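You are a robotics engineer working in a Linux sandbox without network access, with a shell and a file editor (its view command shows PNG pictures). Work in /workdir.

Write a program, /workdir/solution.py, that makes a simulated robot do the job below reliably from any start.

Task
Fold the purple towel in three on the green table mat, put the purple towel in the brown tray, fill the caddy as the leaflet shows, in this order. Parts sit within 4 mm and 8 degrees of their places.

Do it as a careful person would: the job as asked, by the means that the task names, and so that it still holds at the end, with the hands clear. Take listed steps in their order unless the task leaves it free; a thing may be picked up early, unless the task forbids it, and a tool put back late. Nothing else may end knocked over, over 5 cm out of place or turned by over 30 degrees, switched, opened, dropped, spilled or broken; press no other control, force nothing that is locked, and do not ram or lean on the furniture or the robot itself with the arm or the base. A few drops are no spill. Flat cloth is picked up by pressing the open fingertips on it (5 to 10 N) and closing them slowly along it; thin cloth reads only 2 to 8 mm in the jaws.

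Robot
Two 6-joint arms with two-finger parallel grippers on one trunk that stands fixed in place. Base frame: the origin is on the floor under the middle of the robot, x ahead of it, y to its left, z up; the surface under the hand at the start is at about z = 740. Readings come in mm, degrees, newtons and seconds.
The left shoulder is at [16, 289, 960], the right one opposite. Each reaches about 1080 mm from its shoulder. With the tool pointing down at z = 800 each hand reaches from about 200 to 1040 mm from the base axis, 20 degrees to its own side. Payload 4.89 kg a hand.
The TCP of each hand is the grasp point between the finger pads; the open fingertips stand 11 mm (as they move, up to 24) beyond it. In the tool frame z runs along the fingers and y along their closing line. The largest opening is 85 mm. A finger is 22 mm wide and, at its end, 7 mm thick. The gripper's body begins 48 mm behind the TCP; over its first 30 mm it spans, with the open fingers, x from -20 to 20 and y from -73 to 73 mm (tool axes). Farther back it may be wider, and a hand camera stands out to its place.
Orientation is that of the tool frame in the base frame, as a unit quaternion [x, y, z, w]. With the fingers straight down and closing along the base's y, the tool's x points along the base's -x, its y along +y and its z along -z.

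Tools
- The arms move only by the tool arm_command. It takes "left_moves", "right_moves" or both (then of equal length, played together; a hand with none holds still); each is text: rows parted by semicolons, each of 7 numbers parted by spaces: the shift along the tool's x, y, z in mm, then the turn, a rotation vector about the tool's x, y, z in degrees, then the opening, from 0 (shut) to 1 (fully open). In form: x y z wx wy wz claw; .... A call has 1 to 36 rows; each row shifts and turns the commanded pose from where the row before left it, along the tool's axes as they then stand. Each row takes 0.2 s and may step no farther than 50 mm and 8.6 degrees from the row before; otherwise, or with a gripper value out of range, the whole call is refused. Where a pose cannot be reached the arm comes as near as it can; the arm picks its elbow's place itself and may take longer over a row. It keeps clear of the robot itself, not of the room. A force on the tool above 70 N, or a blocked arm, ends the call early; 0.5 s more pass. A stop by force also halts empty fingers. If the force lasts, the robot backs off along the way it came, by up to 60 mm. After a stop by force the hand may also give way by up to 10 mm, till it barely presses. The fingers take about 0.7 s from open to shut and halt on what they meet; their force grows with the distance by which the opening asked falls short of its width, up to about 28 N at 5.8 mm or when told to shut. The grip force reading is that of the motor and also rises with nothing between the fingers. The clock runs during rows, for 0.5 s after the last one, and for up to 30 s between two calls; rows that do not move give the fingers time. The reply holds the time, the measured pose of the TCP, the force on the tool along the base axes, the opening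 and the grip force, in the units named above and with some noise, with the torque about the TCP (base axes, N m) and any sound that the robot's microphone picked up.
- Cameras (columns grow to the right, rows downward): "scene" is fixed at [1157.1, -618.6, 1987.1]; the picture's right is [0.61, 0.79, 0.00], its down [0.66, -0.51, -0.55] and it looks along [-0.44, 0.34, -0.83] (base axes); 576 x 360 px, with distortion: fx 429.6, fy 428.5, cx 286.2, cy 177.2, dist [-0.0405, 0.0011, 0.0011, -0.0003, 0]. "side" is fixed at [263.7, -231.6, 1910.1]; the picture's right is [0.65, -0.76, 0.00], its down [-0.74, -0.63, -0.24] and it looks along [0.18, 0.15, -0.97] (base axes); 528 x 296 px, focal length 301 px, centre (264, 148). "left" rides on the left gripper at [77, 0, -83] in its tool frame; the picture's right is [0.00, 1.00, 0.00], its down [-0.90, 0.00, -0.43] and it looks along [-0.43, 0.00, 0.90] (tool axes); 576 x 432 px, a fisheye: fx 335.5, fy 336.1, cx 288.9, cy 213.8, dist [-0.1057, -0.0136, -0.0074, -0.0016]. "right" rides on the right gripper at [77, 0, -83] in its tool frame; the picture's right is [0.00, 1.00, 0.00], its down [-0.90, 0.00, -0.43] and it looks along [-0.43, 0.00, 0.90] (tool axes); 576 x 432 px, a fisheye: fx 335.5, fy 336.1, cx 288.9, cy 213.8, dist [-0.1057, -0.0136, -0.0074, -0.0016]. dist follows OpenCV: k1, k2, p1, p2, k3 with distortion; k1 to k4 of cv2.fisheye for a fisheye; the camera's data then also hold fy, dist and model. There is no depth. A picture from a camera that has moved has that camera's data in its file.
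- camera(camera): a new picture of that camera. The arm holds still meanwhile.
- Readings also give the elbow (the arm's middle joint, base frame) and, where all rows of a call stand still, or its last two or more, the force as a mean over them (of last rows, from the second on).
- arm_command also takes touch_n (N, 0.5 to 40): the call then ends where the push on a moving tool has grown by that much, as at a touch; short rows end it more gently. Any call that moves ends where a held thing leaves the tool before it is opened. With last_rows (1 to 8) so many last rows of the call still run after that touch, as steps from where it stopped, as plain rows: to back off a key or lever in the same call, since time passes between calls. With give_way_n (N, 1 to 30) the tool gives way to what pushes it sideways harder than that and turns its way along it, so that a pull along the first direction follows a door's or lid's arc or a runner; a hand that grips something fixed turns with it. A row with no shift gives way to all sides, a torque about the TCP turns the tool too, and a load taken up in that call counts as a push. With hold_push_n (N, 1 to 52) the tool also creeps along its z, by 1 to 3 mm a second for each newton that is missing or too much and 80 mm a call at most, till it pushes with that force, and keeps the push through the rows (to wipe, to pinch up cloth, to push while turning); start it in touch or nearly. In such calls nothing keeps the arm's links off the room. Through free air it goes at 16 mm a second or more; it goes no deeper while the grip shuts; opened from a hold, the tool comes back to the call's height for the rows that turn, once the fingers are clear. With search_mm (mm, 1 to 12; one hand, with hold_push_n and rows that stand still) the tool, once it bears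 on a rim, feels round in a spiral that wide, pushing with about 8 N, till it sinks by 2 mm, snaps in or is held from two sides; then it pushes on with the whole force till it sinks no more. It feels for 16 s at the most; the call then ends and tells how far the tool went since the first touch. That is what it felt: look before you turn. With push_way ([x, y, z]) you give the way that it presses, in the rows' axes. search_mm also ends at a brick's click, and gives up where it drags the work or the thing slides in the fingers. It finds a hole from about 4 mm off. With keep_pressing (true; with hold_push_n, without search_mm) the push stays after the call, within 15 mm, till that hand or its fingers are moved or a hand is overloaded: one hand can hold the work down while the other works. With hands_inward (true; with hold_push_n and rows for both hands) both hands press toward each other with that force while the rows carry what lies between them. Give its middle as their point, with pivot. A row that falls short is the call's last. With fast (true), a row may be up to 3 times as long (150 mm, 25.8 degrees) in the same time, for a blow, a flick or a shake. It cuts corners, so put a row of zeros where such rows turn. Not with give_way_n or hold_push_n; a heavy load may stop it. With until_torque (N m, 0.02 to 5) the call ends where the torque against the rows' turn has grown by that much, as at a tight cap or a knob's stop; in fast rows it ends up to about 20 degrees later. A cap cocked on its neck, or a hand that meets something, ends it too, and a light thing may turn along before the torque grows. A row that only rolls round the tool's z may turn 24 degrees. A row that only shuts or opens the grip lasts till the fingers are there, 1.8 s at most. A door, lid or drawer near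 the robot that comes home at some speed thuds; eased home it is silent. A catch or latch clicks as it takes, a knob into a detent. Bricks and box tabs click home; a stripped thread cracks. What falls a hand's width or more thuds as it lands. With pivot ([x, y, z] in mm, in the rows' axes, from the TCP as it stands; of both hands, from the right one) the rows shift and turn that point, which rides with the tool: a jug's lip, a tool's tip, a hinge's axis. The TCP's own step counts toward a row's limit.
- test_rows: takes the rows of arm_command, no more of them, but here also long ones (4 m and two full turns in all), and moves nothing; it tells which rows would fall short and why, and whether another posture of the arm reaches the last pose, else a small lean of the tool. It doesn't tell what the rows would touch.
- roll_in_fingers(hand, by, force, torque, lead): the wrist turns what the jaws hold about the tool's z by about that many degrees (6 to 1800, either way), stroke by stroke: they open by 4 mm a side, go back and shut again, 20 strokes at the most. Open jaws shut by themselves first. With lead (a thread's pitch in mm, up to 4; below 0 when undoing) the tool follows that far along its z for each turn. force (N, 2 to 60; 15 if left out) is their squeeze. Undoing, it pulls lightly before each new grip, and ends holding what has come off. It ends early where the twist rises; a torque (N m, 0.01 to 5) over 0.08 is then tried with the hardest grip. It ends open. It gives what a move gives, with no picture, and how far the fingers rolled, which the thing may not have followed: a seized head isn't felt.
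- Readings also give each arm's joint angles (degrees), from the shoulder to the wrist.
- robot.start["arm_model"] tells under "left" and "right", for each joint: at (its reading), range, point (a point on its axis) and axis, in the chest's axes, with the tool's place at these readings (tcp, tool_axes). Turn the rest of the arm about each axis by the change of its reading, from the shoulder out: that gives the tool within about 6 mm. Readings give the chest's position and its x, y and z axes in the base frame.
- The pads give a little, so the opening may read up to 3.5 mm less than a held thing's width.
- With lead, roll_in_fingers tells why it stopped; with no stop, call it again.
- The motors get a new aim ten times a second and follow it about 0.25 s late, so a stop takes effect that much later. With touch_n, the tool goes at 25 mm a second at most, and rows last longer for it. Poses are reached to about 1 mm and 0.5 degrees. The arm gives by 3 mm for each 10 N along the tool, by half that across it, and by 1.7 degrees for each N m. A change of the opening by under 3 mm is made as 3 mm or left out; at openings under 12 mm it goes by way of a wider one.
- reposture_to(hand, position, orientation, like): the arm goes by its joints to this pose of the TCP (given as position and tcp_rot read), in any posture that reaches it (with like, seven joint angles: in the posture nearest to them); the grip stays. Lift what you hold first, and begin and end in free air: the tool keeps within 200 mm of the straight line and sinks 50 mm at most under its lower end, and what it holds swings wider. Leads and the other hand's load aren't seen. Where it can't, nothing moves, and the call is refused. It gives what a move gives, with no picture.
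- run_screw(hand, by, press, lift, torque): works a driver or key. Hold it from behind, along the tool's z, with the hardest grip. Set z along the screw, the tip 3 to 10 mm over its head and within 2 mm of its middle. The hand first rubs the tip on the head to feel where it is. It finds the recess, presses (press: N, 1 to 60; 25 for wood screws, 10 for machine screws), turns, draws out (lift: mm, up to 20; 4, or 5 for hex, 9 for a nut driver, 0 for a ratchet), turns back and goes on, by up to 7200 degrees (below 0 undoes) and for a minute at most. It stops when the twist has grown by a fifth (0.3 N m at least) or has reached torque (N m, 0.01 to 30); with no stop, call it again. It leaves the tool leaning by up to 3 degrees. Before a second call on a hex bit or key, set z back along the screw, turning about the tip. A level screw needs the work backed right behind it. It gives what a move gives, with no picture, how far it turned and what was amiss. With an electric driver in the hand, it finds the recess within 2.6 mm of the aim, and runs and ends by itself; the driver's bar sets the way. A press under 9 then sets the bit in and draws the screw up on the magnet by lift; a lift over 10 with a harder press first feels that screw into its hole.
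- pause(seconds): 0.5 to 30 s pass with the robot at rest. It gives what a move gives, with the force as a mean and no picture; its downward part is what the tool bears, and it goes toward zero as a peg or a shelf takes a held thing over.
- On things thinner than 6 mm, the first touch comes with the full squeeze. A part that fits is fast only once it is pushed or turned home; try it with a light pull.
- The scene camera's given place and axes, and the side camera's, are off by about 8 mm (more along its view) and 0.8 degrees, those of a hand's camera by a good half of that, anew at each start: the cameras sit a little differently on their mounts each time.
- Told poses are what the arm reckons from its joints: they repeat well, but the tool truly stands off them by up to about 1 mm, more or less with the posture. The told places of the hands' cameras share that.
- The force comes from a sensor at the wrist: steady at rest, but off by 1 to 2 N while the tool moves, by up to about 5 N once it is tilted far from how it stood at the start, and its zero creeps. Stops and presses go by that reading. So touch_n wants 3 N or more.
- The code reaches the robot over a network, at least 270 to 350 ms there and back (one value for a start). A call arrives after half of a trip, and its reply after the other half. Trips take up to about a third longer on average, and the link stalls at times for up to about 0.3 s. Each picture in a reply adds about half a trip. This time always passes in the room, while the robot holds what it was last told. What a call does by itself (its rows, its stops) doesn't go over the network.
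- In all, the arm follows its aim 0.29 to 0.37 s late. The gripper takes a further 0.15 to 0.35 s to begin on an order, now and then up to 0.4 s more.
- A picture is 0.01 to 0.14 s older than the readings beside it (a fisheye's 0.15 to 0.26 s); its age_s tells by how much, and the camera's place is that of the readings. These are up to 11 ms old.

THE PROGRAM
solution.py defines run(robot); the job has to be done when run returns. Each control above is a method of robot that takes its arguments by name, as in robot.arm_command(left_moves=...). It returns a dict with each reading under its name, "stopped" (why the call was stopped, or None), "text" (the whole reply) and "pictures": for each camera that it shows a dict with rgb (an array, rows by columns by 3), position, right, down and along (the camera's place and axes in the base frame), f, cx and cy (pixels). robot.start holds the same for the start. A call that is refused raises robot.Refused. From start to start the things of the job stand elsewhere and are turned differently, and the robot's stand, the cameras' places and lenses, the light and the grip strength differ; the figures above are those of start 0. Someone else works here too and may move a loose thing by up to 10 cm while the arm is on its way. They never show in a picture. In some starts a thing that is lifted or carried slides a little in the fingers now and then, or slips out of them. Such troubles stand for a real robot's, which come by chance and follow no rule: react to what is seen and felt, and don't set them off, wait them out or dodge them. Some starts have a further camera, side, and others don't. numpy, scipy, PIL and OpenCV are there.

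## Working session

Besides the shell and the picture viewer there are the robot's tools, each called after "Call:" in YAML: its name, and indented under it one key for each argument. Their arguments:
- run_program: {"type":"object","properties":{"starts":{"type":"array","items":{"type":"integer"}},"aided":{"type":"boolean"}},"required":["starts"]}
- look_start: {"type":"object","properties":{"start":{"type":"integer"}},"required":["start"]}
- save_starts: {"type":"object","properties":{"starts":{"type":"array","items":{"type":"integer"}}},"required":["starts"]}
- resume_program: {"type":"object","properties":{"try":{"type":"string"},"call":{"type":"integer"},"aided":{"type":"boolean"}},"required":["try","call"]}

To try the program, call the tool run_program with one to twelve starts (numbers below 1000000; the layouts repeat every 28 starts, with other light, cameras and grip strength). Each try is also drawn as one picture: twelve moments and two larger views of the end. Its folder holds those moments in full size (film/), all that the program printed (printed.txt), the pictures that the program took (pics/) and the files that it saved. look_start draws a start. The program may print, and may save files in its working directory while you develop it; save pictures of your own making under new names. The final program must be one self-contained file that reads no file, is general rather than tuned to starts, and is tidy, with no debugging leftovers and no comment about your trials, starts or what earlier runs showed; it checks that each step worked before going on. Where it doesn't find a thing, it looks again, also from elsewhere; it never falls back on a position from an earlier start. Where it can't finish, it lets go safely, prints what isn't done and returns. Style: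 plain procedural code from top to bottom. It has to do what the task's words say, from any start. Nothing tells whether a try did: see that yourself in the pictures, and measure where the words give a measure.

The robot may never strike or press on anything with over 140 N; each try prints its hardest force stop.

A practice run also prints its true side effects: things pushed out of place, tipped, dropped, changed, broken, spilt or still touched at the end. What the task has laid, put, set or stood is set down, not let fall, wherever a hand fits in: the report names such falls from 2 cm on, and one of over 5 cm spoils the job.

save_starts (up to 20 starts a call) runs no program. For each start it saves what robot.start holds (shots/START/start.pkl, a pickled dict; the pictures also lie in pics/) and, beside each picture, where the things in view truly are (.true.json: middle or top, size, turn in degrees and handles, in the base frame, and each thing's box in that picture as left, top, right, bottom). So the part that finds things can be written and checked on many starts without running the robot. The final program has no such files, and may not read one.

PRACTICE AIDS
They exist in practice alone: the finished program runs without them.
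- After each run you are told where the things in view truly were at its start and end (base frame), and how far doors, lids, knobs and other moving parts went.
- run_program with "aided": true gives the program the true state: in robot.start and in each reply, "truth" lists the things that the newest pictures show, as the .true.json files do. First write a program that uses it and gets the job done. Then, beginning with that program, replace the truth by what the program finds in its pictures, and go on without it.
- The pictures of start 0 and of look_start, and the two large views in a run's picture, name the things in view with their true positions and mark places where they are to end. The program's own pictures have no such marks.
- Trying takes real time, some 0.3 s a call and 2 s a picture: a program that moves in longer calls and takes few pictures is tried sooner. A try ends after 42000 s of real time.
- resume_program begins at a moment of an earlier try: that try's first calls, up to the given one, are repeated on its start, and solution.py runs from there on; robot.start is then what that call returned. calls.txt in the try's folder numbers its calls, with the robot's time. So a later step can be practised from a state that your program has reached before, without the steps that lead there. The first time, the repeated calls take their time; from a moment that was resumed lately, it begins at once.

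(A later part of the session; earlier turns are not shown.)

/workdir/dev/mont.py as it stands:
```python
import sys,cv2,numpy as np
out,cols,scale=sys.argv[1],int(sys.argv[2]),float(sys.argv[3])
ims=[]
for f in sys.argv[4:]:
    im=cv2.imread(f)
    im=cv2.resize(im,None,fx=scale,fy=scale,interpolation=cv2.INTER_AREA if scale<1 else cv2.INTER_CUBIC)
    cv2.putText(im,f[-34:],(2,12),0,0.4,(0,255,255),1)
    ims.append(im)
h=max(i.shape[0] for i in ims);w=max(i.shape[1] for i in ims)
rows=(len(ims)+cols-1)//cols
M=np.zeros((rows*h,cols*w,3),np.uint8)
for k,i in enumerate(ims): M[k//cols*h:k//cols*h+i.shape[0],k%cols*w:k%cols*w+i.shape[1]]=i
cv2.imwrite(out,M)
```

Call:
run_program:
  starts: [33,36,48,55]
  aided: true

```text
start 33: the program ran to its end; ended at 92 s after 38 calls; force stops 0; side effects: none; picture: runs/021_start33/film.png
truly, at the start (base frame, mm): purple towel middle [405.0, -209.0, 743.0], its own corners [[249.0, -433.0, 744.0], [547.0, -436.0, 743.0], [555.0, 6.0, 745.0], [257.0, 9.0, 743.0]], 100% lying open; green table mat top [405.0, -210.0, 740.0], turned -90.0 degrees; tray top [396.0, -591.0, 745.0], turned -82.0 degrees; white soap caddy middle [511.0, 142.0, 759.0], turned -90.0 degrees; slatted drainer middle [268.0, 227.0, 753.0], turned 175.0 degrees; pink soap middle [316.0, 119.0, 757.0], turned -14.0 degrees; small orange bottle middle [419.0, 33.0, 776.0], turned 156.0 degrees; small green bottle middle [338.0, 39.0, 776.0], turned 112.0 degrees; small blue bottle middle [342.0, 222.0, 784.0], turned 63.0 degrees; caddy board middle [419.0, 142.0, 744.0], turned -90.0 degrees; green linen box middle [560.0, 320.0, 775.0], turned -90.0 degrees; leaflet middle [745.0, -185.0, 873.0], turned -105.0 degrees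; brown tray middle [396.0, -591.0, 754.0], turned -82.0 degrees
truly, at the end (base frame, mm): purple towel middle [400.0, -154.0, 746.0], its own corners [[244.0, -330.0, 744.0], [543.0, -331.0, 743.0], [538.0, -104.0, 770.0], [259.0, -98.0, 755.0]], 67% lying open; green table mat top [405.0, -210.0, 740.0], turned -90.0 degrees; tray top [396.0, -591.0, 745.0], turned -82.0 degrees; white soap caddy middle [511.0, 142.0, 759.0], turned -90.0 degrees; slatted drainer middle [268.0, 227.0, 753.0], turned 175.0 degrees; pink soap middle [316.0, 119.0, 757.0], turned -14.0 degrees; small orange bottle middle [419.0, 33.0, 776.0], turned 156.0 degrees; small green bottle middle [338.0, 39.0, 776.0], turned 112.0 degrees; small blue bottle middle [342.0, 222.0, 784.0], turned 63.0 degrees; brown tray middle [396.0, -591.0, 754.0], turned -82.0 degrees; green linen box middle [560.0, 320.0, 775.0], turned -90.0 degrees; caddy board middle [419.0, 142.0, 744.0], turned -90.0 degrees; leaflet middle [745.0, -185.0, 873.0], turned -105.0 degrees
Stopped because the hands do not get to the towel. Not done: fold the towel, put it in the tray, fill the caddy.

start 36: the program ran to its end; ended at 461 s after 242 calls; force stops 0; side effects: none; picture: runs/021_start36/film.png
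truly, at the start (base frame, mm): purple towel middle [554.0, -159.0, 746.0], its own corners [[405.0, -375.0, 771.0], [694.0, -387.0, 743.0], [703.0, 55.0, 744.0], [410.0, 51.0, 756.0]], 99% lying open; green table mat top [555.0, -160.0, 740.0], turned -90.0 degrees; tray top [565.0, -483.0, 745.0], turned -105.0 degrees; white soap caddy middle [658.0, 169.0, 759.0], turned -91.0 degrees; slatted drainer middle [403.0, 252.0, 753.0], turned -91.0 degrees; pink soap middle [451.0, 27.0, 749.0], turned -134.0 degrees; small orange bottle middle [575.0, 35.0, 758.0], turned -3.0 degrees; small green bottle middle [493.0, 131.0, 784.0], turned 1.0 degrees; small blue bottle middle [504.0, 228.0, 784.0], turned -136.0 degrees; caddy board middle [557.0, 172.0, 744.0], turned -91.0 degrees; brown tray middle [565.0, -483.0, 754.0], turned -105.0 degrees; green linen box middle [688.0, 373.0, 775.0], turned -89.0 degrees
truly, at the end (base frame, mm): purple towel middle [553.0, -207.0, 747.0], its own corners [[405.0, -375.0, 771.0], [694.0, -387.0, 743.0], [703.0, -50.0, 745.0], [406.0, -39.0, 743.0]], 76% lying open; green table mat top [555.0, -160.0, 740.0], turned -90.0 degrees; tray top [565.0, -483.0, 745.0], turned -105.0 degrees; white soap caddy middle [658.0, 169.0, 759.0], turned -91.0 degrees; slatted drainer middle [403.0, 252.0, 753.0], turned -91.0 degrees; pink soap middle [451.0, 27.0, 749.0], turned -134.0 degrees; small orange bottle middle [550.0, 107.0, 784.0], turned -31.0 degrees; small green bottle middle [485.0, 147.0, 784.0], turned -1.0 degrees; small blue bottle middle [504.0, 228.0, 784.0], turned -136.0 degrees; brown tray middle [565.0, -483.0, 754.0], turned -105.0 degrees; green linen box middle [688.0, 373.0, 775.0], turned -89.0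 degrees; caddy board middle [557.0, 172.0, 744.0], turned -91.0 degrees
Stopped because the parts that are in the way could not be put aside. Not done: fold the towel, put it in the tray, fill the caddy.

start 48: the program ran to its end; ended at 104 s after 43 calls; force stops 0; side effects: none; picture: runs/021_start48/film.png
truly, at the start (base frame, mm): purple towel middle [505.0, -209.0, 743.0], its own corners [[349.0, -433.0, 744.0], [647.0, -436.0, 743.0], [655.0, 6.0, 743.0], [357.0, 9.0, 743.0]], 100% lying open; green table mat top [505.0, -210.0, 740.0], turned -90.0 degrees; tray top [524.0, -615.0, 745.0], turned -96.0 degrees; white soap caddy middle [597.0, 36.0, 759.0], turned 174.0 degrees; slatted drainer middle [357.0, 200.0, 756.0], turned 3.0 degrees; pink soap middle [372.0, 80.0, 757.0], turned 0.0 degrees; small orange bottle middle [379.0, -16.0, 781.0], turned 141.0 degrees; small green bottle middle [486.0, 78.0, 784.0], turned -18.0 degrees; small blue bottle middle [585.0, 190.0, 784.0], turned 51.0 degrees; caddy board middle [490.0, 135.0, 744.0], turned -90.0 degrees; brown tray middle [524.0, -615.0, 754.0], turned -96.0 degrees; green linen box middle [669.0, 314.0, 775.0], turned -92.0 degrees; teal t-shirt middle [840.0, -713.0, 770.0], its own corners (two of the hem, then the upper outer ends) [[786.0, -729.0, 741.0], [798.0, -667.0, 741.0], [822.0, -617.0, 741.0], [885.0, -731.0, 741.0]], the middle of its top edge [828.0, -662.0, 773.0], 21% lying open; leaflet middle [873.0, -125.0, 873.0], turned -77.0 degrees
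truly, at the end (base frame, mm): purple towel middle [505.0, -209.0, 743.0], its own corners [[349.0, -433.0, 744.0], [647.0, -436.0, 743.0], [655.0, 6.0, 743.0], [357.0, 9.0, 743.0]], 100% lying open; green table mat top [505.0, -210.0, 740.0], turned -90.0 degrees; tray top [524.0, -615.0, 745.0], turned -96.0 degrees; white soap caddy middle [597.0, 36.0, 759.0], turned 174.0 degrees; slatted drainer middle [357.0, 200.0, 756.0], turned 3.0 degrees; pink soap middle [372.0, 80.0, 757.0], turned 0.0 degrees; small orange bottle middle [452.0, 149.0, 784.0], turned 156.0 degrees; small green bottle middle [486.0, 78.0, 784.0], turned -18.0 degrees; small blue bottle middle [585.0, 190.0, 784.0], turned 51.0 degrees; brown tray middle [524.0, -615.0, 754.0], turned -96.0 degrees; green linen box middle [669.0, 314.0, 775.0], turned -92.0 degrees; caddy board middle [490.0, 135.0, 744.0], turned -90.0 degrees
Stopped because the hands do not get to the towel. Not done: fold the towel, put it in the tray, fill the caddy.

start 55: the program ran to its end; ended at 128 s after 54 calls; force stops 0; side effects: none; picture: runs/021_start55/film.png
truly, at the start (base frame, mm): purple towel middle [405.0, -109.0, 743.0], its own corners [[249.0, -333.0, 744.0], [547.0, -336.0, 743.0], [555.0, 106.0, 745.0], [257.0, 109.0, 743.0]], 100% lying open; green table mat top [405.0, -110.0, 740.0], turned -90.0 degrees; tray top [401.0, -477.0, 745.0], turned -89.0 degrees; white soap caddy middle [490.0, 191.0, 759.0], turned -141.0 degrees; slatted drainer middle [256.0, 280.0, 756.0], turned -122.0 degrees; pink soap middle [341.0, 240.0, 757.0], turned 100.0 degrees; small orange bottle middle [329.0, 89.0, 781.0], turned 148.0 degrees; small green bottle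 middle [361.0, 162.0, 784.0], turned -72.0 degrees; small blue bottle middle [350.0, 297.0, 784.0], turned -90.0 degrees; caddy board middle [390.0, 235.0, 744.0], turned -90.0 degrees; brown tray middle [401.0, -477.0, 754.0], turned -89.0 degrees; green linen box middle [547.0, 424.0, 775.0], turned -88.0 degrees; leaflet middle [761.0, 71.0, 873.0], turned -72.0 degrees
truly, at the end (base frame, mm): purple towel middle [400.0, -125.0, 745.0], its own corners [[245.0, -296.0, 744.0], [543.0, -300.0, 743.0], [549.0, -134.0, 751.0], [255.0, -136.0, 756.0]], 69% lying open; green table mat top [405.0, -110.0, 740.0], turned -90.0 degrees; tray top [401.0, -477.0, 745.0], turned -89.0 degrees; white soap caddy middle [490.0, 191.0, 759.0], turned -141.0 degrees; slatted drainer middle [256.0, 280.0, 756.0], turned -122.0 degrees; pink soap middle [341.0, 240.0, 757.0], turned 100.0 degrees; small orange bottle middle [429.0, 287.0, 784.0], turned 150.0 degrees; small green bottle middle [361.0, 162.0, 784.0], turned -72.0 degrees; small blue bottle middle [350.0, 297.0, 784.0], turned -90.0 degrees; brown tray middle [401.0, -477.0, 754.0], turned -89.0 degrees; green linen box middle [547.0, 424.0, 775.0], turned -88.0 degrees; caddy board middle [390.0, 235.0, 744.0], turned -90.0 degrees; teal t-shirt middle [740.0, -613.0, 770.0], its own corners (two of the hem, then the upper outer ends) [[686.0, -629.0, 741.0], [698.0, -567.0, 741.0], [722.0, -517.0, 741.0], [785.0, -631.0, 741.0]], the middle of its top edge [728.0, -562.0, 773.0], 21% lying open; banded pack of pillowcases middle [328.0, -886.0, 967.0], turned 179.0 degrees; banded pack of pillowcases middle [328.0, -886.0, 932.0], turned -178.0 degrees; banded pack of pillowcases middle [327.0, -886.0, 897.0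], turned -178.0 degrees
Stopped because the hands do not get to the towel. Not done: fold the towel, put it in the tray, fill the caddy.
```

```bash
cd /workdir; for s in 33 55 48; do echo == $s; grep -v -E "detect|   view" runs/021_start$s/log.txt | cut -c1-330 | grep -A100 -E "SLIDE" | grep -v "   found\|felt\|   seen"; done
```

```text
== 33
SLIDE 0
CLEAR []
CLEAR []
   t=42.5 l [440.6 463.  999.2] e [ 0.7  0.9 -0.8] F [ 0.2 -0.2  0.1] w 85.2   
   t=45.1 r [ 456.3 -213.6 1112.7] e [-0.2 -0.1 -0.1] F [-0.1  0.8  0.3] w 85.2   
TOWEL seen [ 401.7 -213.5] yaw -1.28 [310.3 453.8] fill 0.93
TOWEL true [[249, -433, 744], [547, -436, 743], [555, 6, 745], [257, 9, 743]] hull [[257, 9], [249, -433], [547, -436], [555, 6]] 745.0 1.0
PINCH 1 [-132.1  124.2] [194.7 200.4]
   t=49.7 l [274.  -15.2 874.6] e [ 0.   0.7 -0.4] F [-0.1 -0.1 -0.1] w 34.0 r [530.  -16.1 875. ] e [-0.3 -0.2  0. ] F [-0.4 -0.1  0. ] w 34.4   
   t=51.8 l [274.3 -15.3 790.6] e [ 0.3  0.6 -0.4] F [-0.2 -0.1  0.1] w 34.0 r [530.4 -16.  790.9] e [ 0.1 -0.1 -0.1] F [0.3 0.2 0.1] w 34.4   
   t=53.7 l [274.4 -15.5 769.6] e [ 0.4  0.4 -0.4] F [ 0.1 -0.1 -0.3] w 34.0 r [530.3 -16.3 770.1] e [-0.  -0.4  0.1] F [0.  0.  0.3] w 34.4 {'touch_n': 4}  
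   changed area 0.0
   t=64.7 l [275.5 -15.5 767.3] e [ 1.5  0.4 -2.7] F [ 2.  -0.7  7. ] w 4.0 r [530.5 -16.2 768.2] e [ 0.2 -0.3 -1.8] F [-1.9 -0.9  7.5] w 3.6 {'hold_push_n': 7}  
EDGE wanted [ 398.6 -354.3  740. ]
   t=70.3 l [ 271.8 -134.   948.5] e [ 0.5 -0.3 -1.5] F [ 1.7  0.  -0.4] w 3.6 r [ 526.  -139.5  949.3] e [-1.5 -0.1 -0.7] F [-1.7  0.4 -0.3] w 2.8   
EDGE seen [30.  27.8]
TOWEL true [[245, -331, 744], [543, -332, 743], [519, -120, 895], [254, -124, 911]] hull [[252, -112], [245, -331], [543, -332], [555, -112]] 932.0 0.52
   t=75.7 l [ 270.9 -135.3  773.3] e [-0.4 -0.1 -1.7] F [ 2.9 -1.8 -0.6] w 3.6 r [ 526.9 -143.2  774.7] e [-0.6 -0.1 -0.3] F [-2.9  0.5  1.4] w 2.8   
   t=78.0 l [ 270.5 -134.2  773.7] e [-0.8  1.  -1.3] F [ 1.  -2.4 -1.2] w 24.4 r [ 526.8 -143.1  774.4] e [-0.7  0.  -0.6] F [-1.1  0.9  0.9] w 25.2   
   t=80.4 l [ 271.  -155.1  908.1] e [ 0.2  0.1 -1.9] F [ 0.  -0.4 -0.2] w 24.4 r [ 525.7 -163.   909.4] e [-1.3  0.1 -0.6] F [-0.1  0.1 -0.2] w 25.6   
   t=85.1 l [440.1 461.9 999. ] e [ 0.2 -0.2 -1. ] F [ 0.  -0.6 -0.3] w 85.2   
   t=87.3 r [ 454.9 -214.3 1111.3] e [-1.5 -0.8 -1.5] F [-0.6  0.9  0.6] w 85.2   
TOWEL seen [ 394. -185.] yaw 0.0 [310. 296.] fill 0.93
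TOWEL true [[244, -330, 744], [543, -331, 743], [538, -104, 770], [259, -98, 755]] hull [[259, -39], [244, -330], [543, -331], [552, -39]] 770.0 0.67
PINCH -1 [-132.  124.] [-125. -127.]
NO WAY {'left': (array([ 262., -310.,  875.]), array([ 0.,  0., -1.]), array([ 439.9,  462.1, 1000. ])), 'right': (array([ 518., -312.,  875.]), array([ 0.,  0., -1.]), array([ 456.4, -213.5, 1112.8]))}
   t=90.5 l [440.3 461.6 999. ] e [ 0.4 -0.5 -1. ] F [-0.5 -0.4 -0.3] w 85.2 r [ 439.6 -461.8  998.8] e [-0.3  0.1 -1.2] F [-0.4  0.3  0. ] w 85.2   
NO WAY {'left': (array([ 262., -310.,  875.]), array([ 0.,  0., -1.]), array([ 439.9,  462.1, 1000. ])), 'right': (array([ 518., -312.,  875.]), array([ 0.,  0., -1.]), array([ 439.9, -461.9, 1000. ]))}
STOPPED the hands do not get to the towel
   t=92.0 l [440.3 461.6 999. ] e [ 0.4 -0.5 -1. ] F [-0.1 -0.7  0. ] w 85.2 r [ 439.7 -461.8  998.7] e [-0.2  0.1 -1.3] F [-0.5  0.2  0. ] w 85.2   
FINAL drainer [ -85. -243.   -6.] tilt 11 0 yaw 85.0
FINAL soap [  23. -195.   -2.] tilt 0 0 yaw 76.0
FINAL green [ 103. -173.   17.] tilt 0 0 yaw 22.0
FINAL blue [ -80. -169.   25.] tilt 0 0 yaw -27.0
FINAL orange [109. -92.  17.] tilt 0 0 yaw 66.0
== 55
SLIDE 0
CLEAR ['orange']
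PICK orange left 8.22 [ 0.  0. -1.] -14.78 (26, 48)
   t=43.6 l [417.   65.5 874.7] e [ 0.6  0.3 -0.3] F [ 0.1 -0.4 -0.5] w 85.1   
   t=46.5 l [350.   82.9 885.8] e [ 0.2  0.1 -0.2] F [ 0.  -0.2  0.3] w 85.1   
   t=49.7 l [328.9  88.3 875. ] e [0.4 0.5 0. ] F [-0.1 -0.1  0.1] w 48.4   
   t=51.1 l [329.   88.3 860.4] e [0.3 0.3 0.4] F [-0.4 -0.3  0.1] w 48.4   
   last look 0.98 [-0.1  0.2  0. ]
   t=55.8 l [329.4  88.6 797.8] e [ 0.3 -0.2 -0.8] F [-0.3 -0.3 -0.1] w 48.4 {'touch_n': 5}  
   t=59.4 l [329.3  88.7 797.8] e [ 0.2 -0.1 -0.8] F [-0.3 -0.3  0.1] w 26.0   
PLACE orange False [428.4 287.1 748.1] [ 0. -0. -1.] -14.66
   t=63.0 l [428.8 287.1 828.2] e [ 0.2  0.  -0.6] F [ 0.  -0.1  0.2] w 26.0   
   in hand 0.82 [0.2 0.  0.2] [-0.  -0.1  0. ]
   t=65.5 l [428.2 287.1 807.3] e [-0.4  0.  -0.5] F [-0.2  0.  -0.1] w 26.0   
   t=67.4 l [429.  287.6 800.9] e [0.4 0.5 9.1] F [-0.2 -0.1  0.1] w 26.0 {'touch_n': 4} stopped in row 5 (left hand): the force on the tool changed by as much as was asked; the c 
   set down True 0.11
   t=70.0 l [429.  287.6 800.9] e [ 0.   0.  -0.2] F [ 0.  -0.4  0.3] w 26.0   
   t=73.5 l [428.9 287.4 875.2] e [-0.1 -0.5  0.2] F [-0.5 -0.8 -0.6] w 36.4   
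CLEAR []
CLEAR []
   t=75.7 l [ 439.8  460.9 1000.1] e [-0.2 -1.1  0.1] F [-0.4 -0.7 -0.3] w 85.1   
   t=79.0 r [ 459.5 -108.5 1113.7] e [-1.2  0.1  0.9] F [-0.8  0.1 -0.1] w 85.1   
TOWEL seen [ 406.1 -107.6] yaw -1.19 [310.7 453. ] fill 0.94
TOWEL true [[249, -333, 744], [547, -336, 743], [555, 106, 745], [257, 109, 743]] hull [[257, 109], [249, -333], [547, -336], [555, 106]] 745.0 1.0
PINCH 1 [-132.3  126. ] [195.  200.4]
   t=82.9 l [276.8  90.  873.2] e [-1.  -0.1 -1.8] F [ 0.3  0.1 -0.1] w 33.6 r [535.2  90.4 876.7] e [-1.   0.3  1.7] F [-0.5 -0.3 -0.2] w 34.4   
   t=85.1 l [277.3  90.4 790.1] e [-0.5  0.3 -0.9] F [ 0.2 -0.2  0.3] w 33.6 r [535.7  90.6 792.3] e [-0.5  0.5  1.3] F [-0.1  0.2  0.4] w 34.4   
   t=87.1 l [277.6  90.  768.9] e [-0.2 -0.1 -1.1] F [ 0.4 -0.1  0.2] w 33.6 r [535.8  90.8 771.8] e [-0.4  0.7  1.8] F [-0.3  0.3 -0.2] w 34.4 {'touch_n': 4}  
   changed area 0.0
   t=93.2 l [278.5  90.  768. ] e [ 0.7 -0.1 -2. ] F [-0.6 -0.3  6.7] w 3.9 r [536.5  90.7 767.5] e [ 0.3  0.6 -2.5] F [-2.  -1.   6.5] w 3.9 {'hold_push_n': 7}  
EDGE wanted [ 401.7 -318.1  740. ]
   t=99.2 l [273.6 -96.1 950.1] e [-0.3  0.9  0.1] F [ 0.1  0.5 -0.6] w 3.9 r [ 531.1 -102.3  948.2] e [-1.1  0.  -1.8] F [-0.8 -0.1 -0.6] w 3.9   
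EDGE seen [18.3 25.5]
TOWEL true [[248, -306, 744], [547, -300, 743], [550, -101, 924], [262, -89, 914]] hull [[250, -86], [248, -306], [547, -300], [553, -67]] 938.0 0.54
   t=105.0 l [ 273.9 -112.1  777.5] e [ 0.2 -1.7  2.5] F [0.6 0.1 7.2] w 3.9 r [ 531.3 -108.9  773.3] e [-0.8 -0.3 -1.7] F [1.7 0.6 1. ] w 3.9   
   t=113.0 l [ 273.9 -112.2  777.6] e [ 0.2 -1.8  2.6] F [0.1 1.2 1.4] w 25.2 r [ 531.4 -108.5  773.2] e [-0.7  0.1 -1.8] F [2.6 1.6 2.8] w 24.4   
   t=115.4 l [ 273.2 -129.6  910.4] e [-0.   0.8  0.4] F [-0.6 -0.2 -0.6] w 25.2 r [ 530.6 -128.4  908.3] e [-1.1  0.2 -1.7] F [-0.5  0.  -0.4] w 24.4   
   t=120.2 l [438.3 464.  997. ] e [-1.7  2.  -3. ] F [-0.4 -0.5 -0.4] w 85.1   
   t=122.5 r [ 458.6 -107.2 1111. ] e [-2.2  0.4 -1.8] F [-1.2  0.  -0.9] w 85.1   
TOWEL seen [ 400.5 -146.7] yaw -1.33 [306.8 299.6] fill 0.94
TOWEL true [[245, -296, 744], [543, -300, 743], [549, -134, 751], [255, -136, 756]] hull [[245, -296], [543, -300], [552, -8], [258, -1]] 759.0 0.69
PINCH -1 [-129.8  124.7] [-128.4 -124.5]
NO WAY {'left': (array([ 267.8, -272.1,  875. ]), array([ 0.,  0., -1.]), array([ 440.,  462., 1000.])), 'right': (array([ 522.3, -274.1,  875. ]), array([ 0.,  0., -1.]), array([ 460.8, -107.6, 1112.8]))}
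   t=126.5 l [438.5 463.6 996.9] e [-1.5  1.6 -3.1] F [-0.4 -0.6 -0.4] w 85.1 r [ 439.2 -462.2  997.9] e [-0.8 -0.2 -2.1] F [-0.3  0.   0. ] w 85.1   
NO WAY {'left': (array([ 267.8, -272.1,  875. ]), array([ 0.,  0., -1.]), array([ 440.,  462., 1000.])), 'right': (array([ 522.3, -274.1,  875. ]), array([ 0.,  0., -1.]), array([ 440., -462., 1000.]))}
STOPPED the hands do not get to the towel
   t=128.0 l [438.5 463.6 996.9] e [-1.5  1.6 -3.1] F [-0.2 -0.6 -0.5] w 85.1 r [ 439.5 -462.2  997.9] e [-0.5 -0.2 -2.1] F [-0.2  0.   0. ] w 85.1   
FINAL drainer [ 125.8 -216.4   -3. ] tilt 0 0 yaw 19.0
FINAL soap [  85.  -131.8   -2. ] tilt 0 0 yaw 61.0
FINAL green [118.5 -58.6  25. ] tilt 0 0 yaw 69.0
FINAL blue [  42.1 -170.5   25. ] tilt 0 0 yaw 51.0
FINAL orange [ -13. -113.   25.] tilt 0 0 yaw -69.0
== 48
SLIDE 72
CLEAR ['orange']
PICK orange left 8.2 [-0.  0. -1.] -14.96 (26, 48)
   t=46.5 l [464.8 -39.3 875.3] e [0.1 0.3 0.3] F [2.2 0.6 2.6] w 85.2   
   t=49.5 l [398.8 -21.7 885.9] e [0.8 0.  0.2] F [ 0.4 -0.3  0. ] w 85.2   
   t=52.3 l [380.2 -17.2 875.2] e [0.5 0.7 0.2] F [ 0.5 -0.2  0.5] w 48.4   
   t=53.8 l [380.1 -17.3 859.7] e [0.6 0.2 0.1] F [-0.2  0.   0.7] w 48.4   
   last look 0.93 [0. 0. 0.]
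   t=58.5 l [379.4 -15.9 797.9] e [ 0.9  0.3 -0.3] F [ 0.3 -0.2  1. ] w 48.4 {'touch_n': 5}  
   t=62.2 l [379.3 -16.  798.1] e [ 0.8  0.2 -0.1] F [-0.1  0.1  1.1] w 26.0   
PLACE orange False [450.2 148.2 748.1] [ 0. -0. -1.] -0.08
   t=65.5 l [451.6 148.4 829.4] e [ 0.6  0.2 -0.2] F [ 0.1 -0.4  0.6] w 26.0   
   in hand 0.84 [-0.1  0.2 -0.2] [ 0.  -0.2  0. ]
   t=68.0 l [450.9 148.4 808.2] e [-0.1  0.2 -0.4] F [ 0.  -0.3  0.5] w 26.0   
   t=70.1 l [452.  148.7 801.2] e [1.  0.5 8.6] F [ 0.  -0.5  1.8] w 25.6 {'touch_n': 4} stopped in row 6 (left hand): the force on the tool changed by as much as was asked; the c 
   set down True -0.37
   t=72.9 l [452.  148.7 801.2] e [ 0.   0.  -0.2] F [ 0.2 -0.5  0.8] w 25.6   
   t=76.2 l [451.2 148.4 875.2] e [-0.5 -0.2  0.2] F [ 0.1 -0.3  0.1] w 35.6   
CLEAR []
   t=79.1 l [440.4 461.8 999.7] e [ 0.4 -0.2 -0.3] F [ 0.6 -0.9  0. ] w 85.2   
   t=82.0 r [ 560.7 -211.2 1112.9] e [0.2 0.4 0.1] F [-0.4 -0.8 -0.2] w 85.2   
TOWEL seen [ 505.8 -211.7] yaw -1.38 [310.2 450. ] fill 0.92
TOWEL true [[349, -433, 744], [647, -436, 743], [655, 6, 743], [357, 9, 743]] hull [[357, 9], [349, -433], [647, -436], [655, 6]] 745.0 1.0
   t=87.3 l [422.3 -81.1 878.1] e [ 6.7 13.4  3.1] F [0.5 0.3 0.4] w 33.5 r [602.2 -99.1 875.2] e [ 0.5 -0.1  0.2] F [-0.2 -0.3 -0.1] w 34.5  out of reach ['left hand out of reach, approached as far as the arm can: row 16 (row 16: the arm would meet the other arm; short by 15.0 mm and 0.0 degrees)']
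   t=93.0 l [ 440.8  461.2 1000. ] e [ 0.8 -0.8  0. ] F [ 0.8 -0.8  0.1] w 85.2 r [ 438.2 -460.9  999.6] e [-1.8  1.1 -0.4] F [ 0.1  0.1 -0.6] w 84.8   
   t=97.4 l [414.5 -94.9 875. ] e [-1.1 -0.4  0. ] F [ 0.4 -0.1 -0.2] w 34.5 r [ 601.3 -102.4  875.4] e [-0.4 -3.4  0.4] F [-0.5 -0.9 -0.7] w 34.1  out of reach ['right hand out of reach, approached as far as the arm can: row 16 (row 16: the arm would meet the other arm; short by 4.0 mm and 0.0 degrees)']
STOPPED the hands do not get to the towel
   t=103.3 l [441.7 462.  998.9] e [ 1.7 -0.  -1.1] F [ 0.4 -0.7  0.3] w 85.2 r [ 440.4 -462.4  999. ] e [ 0.4 -0.4 -1. ] F [ 0.2  0.6 -0.7] w 85.2   
FINAL drainer [ 255.8 -138.    -3. ] tilt 0 3 yaw 9.0
FINAL soap [228.4 -20.2  -2. ] tilt 0 3 yaw 6.0
FINAL green [114.8 -30.2  25. ] tilt 0 3 yaw -12.0
FINAL blue [  28.  -151.9   25. ] tilt 0 3 yaw 57.0
FINAL orange [156.  -97.2  25. ] tilt 0 3 yaw -18.0
```

```bash
cd /workdir && grep -v -E "   t=|   view" runs/021_start36/log.txt | cut -c1-230 | head -120
```

```text
calibrate right 0.79 [-0.1 -1.7  0.7  0.   0.   0. ]
TOWEL seen [ 553.  -164.5] yaw -1.93 [312.6 459.2] fill 0.91
TOWEL true [[405, -375, 771], [694, -387, 743], [703, 55, 744], [410, 51, 756]] hull [[405, -375], [694, -387], [703, 55], [410, 51]] 781.0 0.99
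calibrate right 0.57 [-0.1 -1.7  0.7  0.   0.   0. ]
   detect tray [(0.71, 1.0), (0.71, 0.99), (0.71, 0.94), (0.71, 0.89)]
   found tray [ 566.  -481.6  754. ] tilt 0.01 yaw 164.77 ERR [ 1.   1.4 -0. ] dtilt 0.01 dyaw -0.23
calibrate left 0.83 [-1.9  5.5  8.6  0.   0.   0. ]
   detect caddy [(0.76, 1.0), (0.35, 0.69), (0.26, 0.66), (0.28, 0.62)]
   found caddy [659.3 171.2 757.4] tilt 1.2 yaw -91.3 ERR [ 1.3  2.2 -1.6] dtilt 1.2 dyaw -0.3
mount [-1.88, 5.45, 8.48, -0.3, 0.01, -0.07]
   found caddy [658.2 169.4 759.8] tilt 1.14 yaw -90.68 ERR [0.2 0.4 0.8] dtilt 1.14 dyaw 0.32
   detect drainer [(0.8, 1.0), (0.71, 0.92), (0.68, 0.9), (0.7, 0.8)]
   found drainer [408.3 252.2 751. ] tilt 5.23 yaw 90.27 ERR [ 5.3  0.2 -2. ] dtilt -5.77 dyaw 1.27
   detect soap [(0.16, 1.0), (0.09, 0.9), (0.07, 0.7), (0.15, 0.65)]
   NOT FOUND soap [451.0, 27.0, 749.0]
   detect green [(0.73, 1.0), (0.17, 1.0), (0.22, 0.98), (0.09, 0.97), (0.14, 0.97)]
   found green [493.2 130.6 785.7] tilt 0.28 yaw 59.17 ERR [ 0.2 -0.4  1.7] dtilt 0.28 dyaw 0
   detect blue [(0.66, 1.0), (0.25, 1.0), (0.14, 0.8), (0.3, 0.8), (0.15, 0.79)]
   found blue [504.7 228.5 784.7] tilt 1.23 yaw -0.07 ERR [0.7 0.5 0.7] dtilt 1.23 dyaw 0
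   detect orange [(0.63, 1.0), (0.59, 0.96), (0.23, 0.78), (0.62, 0.71), (0.96, 1.0)]
   found orange [575.5  34.1 755.7] tilt 90.31 yaw 45.04 ERR [ 0.5 -0.9 -2.3] dtilt 0.31 dyaw 0
   detect board [(0.81, 1.0), (0.8, 0.88)]
   found board [577.4 171.5 744. ] tilt 0.05 yaw 179.27 ERR [20.4 -0.5 -0. ] dtilt 0.05 dyaw 0.27
   detect box [(0.41, 1.0), (0.41, 1.0), (0.41, 1.0), (0.41, 0.99)]
   found box [683.6 370.6 775. ] tilt 0.01 yaw 179.35 ERR [-4.4 -2.4 -0. ] dtilt 0.01 dyaw -1.65
   detect soap []
   NOT FOUND soap [451.0, 27.0, 749.0]
SLIDE 100
CLEAR ['orange']
PICK orange left 16.41 [ 0.   0.8 -0.6] 87.58 (26, 48)
   detect orange [(0.37, 1.0), (0.35, 0.77), (0.13, 0.76), (0.37, 0.74), (0.92, 1.0), (0.62, 0.86), (0.91, 0.73), (0.91, 0.95)]
   found orange [575.2  35.  757.7] tilt 89.91 yaw -75.9 ERR [ 0.2 -0.  -0.3] dtilt -0.09 dyaw 0
   last look 0.73 [-0.2  0.3  0. ]
PLACE orange False [550.6 106.8 748. ] [-0.3 -0.6 -0.8] 60.2
   in hand 0.5 [-0.3 -0.1 -0.1] [-0.  -0.3  0. ]
   felt orange [550.3 107.7 812. ] tilt 0.15 yaw -119.98 ERR [ 0.3  0.7 -0. ] dtilt 0.15 dyaw 0
   seen orange [550.4 107.7 811.8] tilt 0.33 yaw -119.98 ERR [ 0.4  0.7 -0.2] dtilt 0.33 dyaw 0
   set down True -0.16
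CLEAR []
calibrate right 0.83 [ 0.4 -2.7  0.8  0.   0.   0. ]
TOWEL seen [ 552.8 -164.1] yaw -1.93 [312.4 460.1] fill 0.92
TOWEL true [[405, -375, 771], [694, -387, 743], [703, 55, 744], [410, 51, 756]] hull [[405, -375], [694, -387], [703, 55], [410, 51]] 781.0 0.99
   changed area 0.0
   detect soap [(0.96, 1.0)]
   found soap [447.2  25.9 741.7] tilt 11.5 yaw 43.57 ERR [-3.8 -1.1 -7.3] dtilt 11.5 dyaw -2.43
CLEAR ['soap']
PICK green left 8.13 [ 0.  0. -1.] -15.83 (26, 48)
   detect green [(0.8, 1.0), (0.15, 1.0), (0.18, 1.0), (0.18, 0.98), (0.24, 0.96), (0.81, 0.95)]
   found green [493.1 130.5 784.1] tilt 0.15 yaw -1.52 ERR [ 0.1 -0.5  0.1] dtilt 0.15 dyaw 0
   last look 0.77 [-0.3  0.3  0. ]
PLACE green False [486.1 146.6 748.1] [-0.  0. -1.] -15.39
   in hand 0.86 [0.2 0.  0.3] [ 0.  -0.5 -0. ]
   felt green [487.1 144.4 810.9] tilt 0.31 yaw -0.48 ERR [ 1.1  0.4 -0.1] dtilt 0.31 dyaw 0
   seen green [486.7 144.5 810.6] tilt 0.25 yaw -0.48 ERR [ 0.7  0.5 -0.4] dtilt 0.25 dyaw 0
   set down True 0.14
CLEAR ['soap']
PICK green left 8.16 [-0.  0. -1.] -15.48 (26, 48)
   detect green [(0.75, 1.0), (0.22, 1.0), (0.18, 1.0), (0.14, 0.95), (0.2, 0.95), (0.74, 0.95)]
   found green [486.1 144.5 783.9] tilt 0.11 yaw 0.75 ERR [ 0.1 -0.5 -0.1] dtilt 0.11 dyaw 0
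   last look 0.79 [0.2 0.1 0. ]
PLACE green False [486.1 146.6 748.1] [-0.  0. -1.] -14.64
   in hand 0.79 [ 0.1  0.2 -0.1] [0. 0. 0.]
   felt green [486.7 146.7 812. ] tilt 0.27 yaw 0.28 ERR [ 0.7 -0.3 -0. ] dtilt 0.27 dyaw 0
   seen green [486.7 147.  812. ] tilt 0.27 yaw 0.28 ERR [ 0.7 -0.   0. ] dtilt 0.27 dyaw 0
   set down True -0.31
CLEAR ['soap']
PICK green left 8.22 [ 0. -0. -1.] -14.72 (26, 48)
   detect green [(0.83, 1.0), (0.21, 1.0), (0.2, 1.0), (0.15, 0.99), (0.18, 0.96), (0.83, 0.95)]
   found green [486.7 146.7 784.1] tilt 0.15 yaw 0.72 ERR [-0.3 -0.3  0.1] dtilt 0.15 dyaw 0
   last look 0.79 [ 0.  -0.1  0. ]
PLACE green False [486.1 146.6 748.1] [-0.  0. -1.] -15.09
   in hand 0.72 [-0.4  0.1 -0.5] [ 0.  -0.5  0. ]
   felt green [485.2 146.3 811.6] tilt 0.27 yaw -0.32 ERR [0.2 0.3 0.6] dtilt -0.73 dyaw 0
   seen green [485.4 146.4 812.1] tilt 0.21 yaw -0.32 ERR [0.4 0.4 1.1] dtilt -0.79 dyaw 0
   set down True 0.26
CLEAR ['soap']
PICK green left 8.17 [-0.  0. -1.] -15.32 (26, 48)
   detect green [(0.79, 1.0), (0.23, 1.0), (0.18, 1.0), (0.18, 0.96), (0.18, 0.96), (0.82, 0.95)]
   found green [485.2 146.9 784.1] tilt 0.06 yaw -2.3 ERR [ 0.2 -0.1  0.1] dtilt 0.06 dyaw 0
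   last look 0.79 [-0.1 -0.   0. ]
PLACE green False [486.1 146.6 748.1] [ 0. -0. -1.] -14.84
   in hand 0.88 [-0.4 -0.  -0.5] [ 0.  -0.4  0. ]
   felt green [485.8 146.5 811.3] tilt 0.15 yaw 0.36 ERR [-0.2  0.5 -0.7] dtilt 0.15 dyaw 0
   seen green [485.9 146.4 811.8] tilt 0.5 yaw 0.36 ERR [-0.1  0.4 -0.2] dtilt 0.5 dyaw 0
   set down True -0.23
CLEAR ['soap']
PICK green left 8.23 [ 0.  0. -1.] -14.64 (26, 48)
   detect green [(0.79, 1.0), (0.22, 1.0), (0.18, 1.0), (0.15, 0.96), (0.25, 0.94), (0.81, 0.95)]
   found green [486.4 146.2 783.9] tilt 0.21 yaw 1.15 ERR [ 0.4  0.2 -0.1] dtilt 0.21 dyaw 0
   last look 0.76 [-0.2 -0.1  0. ]
PLACE green False [486.1 146.6 748.1] [-0.  0. -1.] -15.16
   in hand 0.87 [-0.2  0.1  0.3] [-0.  -0.4 -0. ]
   felt green [485.9 146.6 812.3] tilt 0.17 yaw -0.12 ERR [-0.1 -0.4  0.3] dtilt 0.17 dyaw 0
   seen green [485.9 146.7 812.1] tilt 0.35 yaw -0.12 ERR [-0.1 -0.3  0.1] dtilt 0.35 dyaw 0
   set down True 0.18
CLEAR ['soap']
PICK green left 8.19 [-0. -0. -1.] -15.12 (26, 48)
   detect green [(0.79, 1.0), (0.19, 1.0), (0.21, 1.0), (0.17, 0.98), (0.19, 0.95), (0.79, 0.95)]
   found green [485.8 146.5 784. ] tilt 0.15 yaw 59.42 ERR [ 0.8  0.5 -0. ] dtilt 0.15 dyaw 0
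   last look 0.79 [-0.1  0.   0. ]
PLACE green False [486.1 146.6 748.1] [ 0. -0. -1.] -14.94
   in hand 0.86 [ 0.1  0.  -0.1] [ 0.  -0.3 -0. ]
   felt green [486.  146.6 811.1] tilt 0.26 yaw 59.88 ERR [ 1.  -0.4  0.1] dtilt 0.26 dyaw 0
   seen green [485.7 146.7 811.2] tilt 0.41 yaw 59.88 ERR [ 0.7 -0.3  0.2] dtilt 0.41 dyaw 0
   set down True -0.19
CLEAR ['soap']
PICK green left 8.19 [ 0.  0. -1.] -15.12 (26, 48)
   detect green [(0.81, 1.0), (0.2, 1.0), (0.2, 1.0), (0.1, 0.97), (0.15, 0.96), (0.82, 0.95)]
   found green [486.  146.7 783.9] tilt 0.21 yaw -0.02 ERR [ 0.  -0.3 -0.1] dtilt 0.21 dyaw 0
   last look 0.79 [-0.  -0.1  0. ]
PLACE green False [486.1 146.6 748.1] [ 0. -0. -1.] -15.04
   in hand 0.91 [-0.5 -0.2 -0.1] [-0.  -0.5 -0. ]
   felt green [485.6 146.9 812. ] tilt 0.08 yaw -0.02 ERR [ 0.6 -0.1  0. ] dtilt 0.08 dyaw 0
   seen green [485.8 146.7 812.1] tilt 0.56 yaw -0.02 ERR [ 0.8 -0.3  0.1] dtilt 0.56 dyaw 0
   set down True 0.04
CLEAR ['soap']
PICK green left 8.2 [ 0. -0. -1.] -15.02 (26, 48)
   detect green [(0.86, 1.0), (0.19, 1.0), (0.19, 1.0), (0.11, 0.96), (0.31, 0.95), (0.85, 0.95)]
   found green [486.2 146.8 784.3] tilt 0.18 yaw 0.06 ERR [ 0.2 -0.2  0.3] dtilt 0.18 dyaw 0
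   last look 0.8 [-0.2 -0.2  0. ]
```

```bash
cd /workdir && ls runs/021_start33/pics runs/021_start55/pics | grep png | tr '\n' ' '; python3 dev/mont.py /tmp/m.jpg 4 0.8 $(ls runs/021_start33/pics/*.png | tail -4) $(ls runs/021_start55/pics/*.png | tail -4)
```

```text
000_left.png 000_right.png 000_scene.png 000_side.png 004_right.png 006_right.png 010_left.png 013_left.png 015_left.png 018_left.png 020_left.png 024_left.png 028_right.png 033_right.png 039_left.png 040_right.png 048_right.png 000_left.png 000_right.png 000_scene.png 000_side.png 004_right.png 006_right.png 010_left.png 013_left.png 015_left.png 018_left.png 020_left.png 024_left.png 026_left.png 029_left.png 032_left.png 038_left.png 048_right.png 053_right.png 059_left.png 060_right.png 069_right.png 
```

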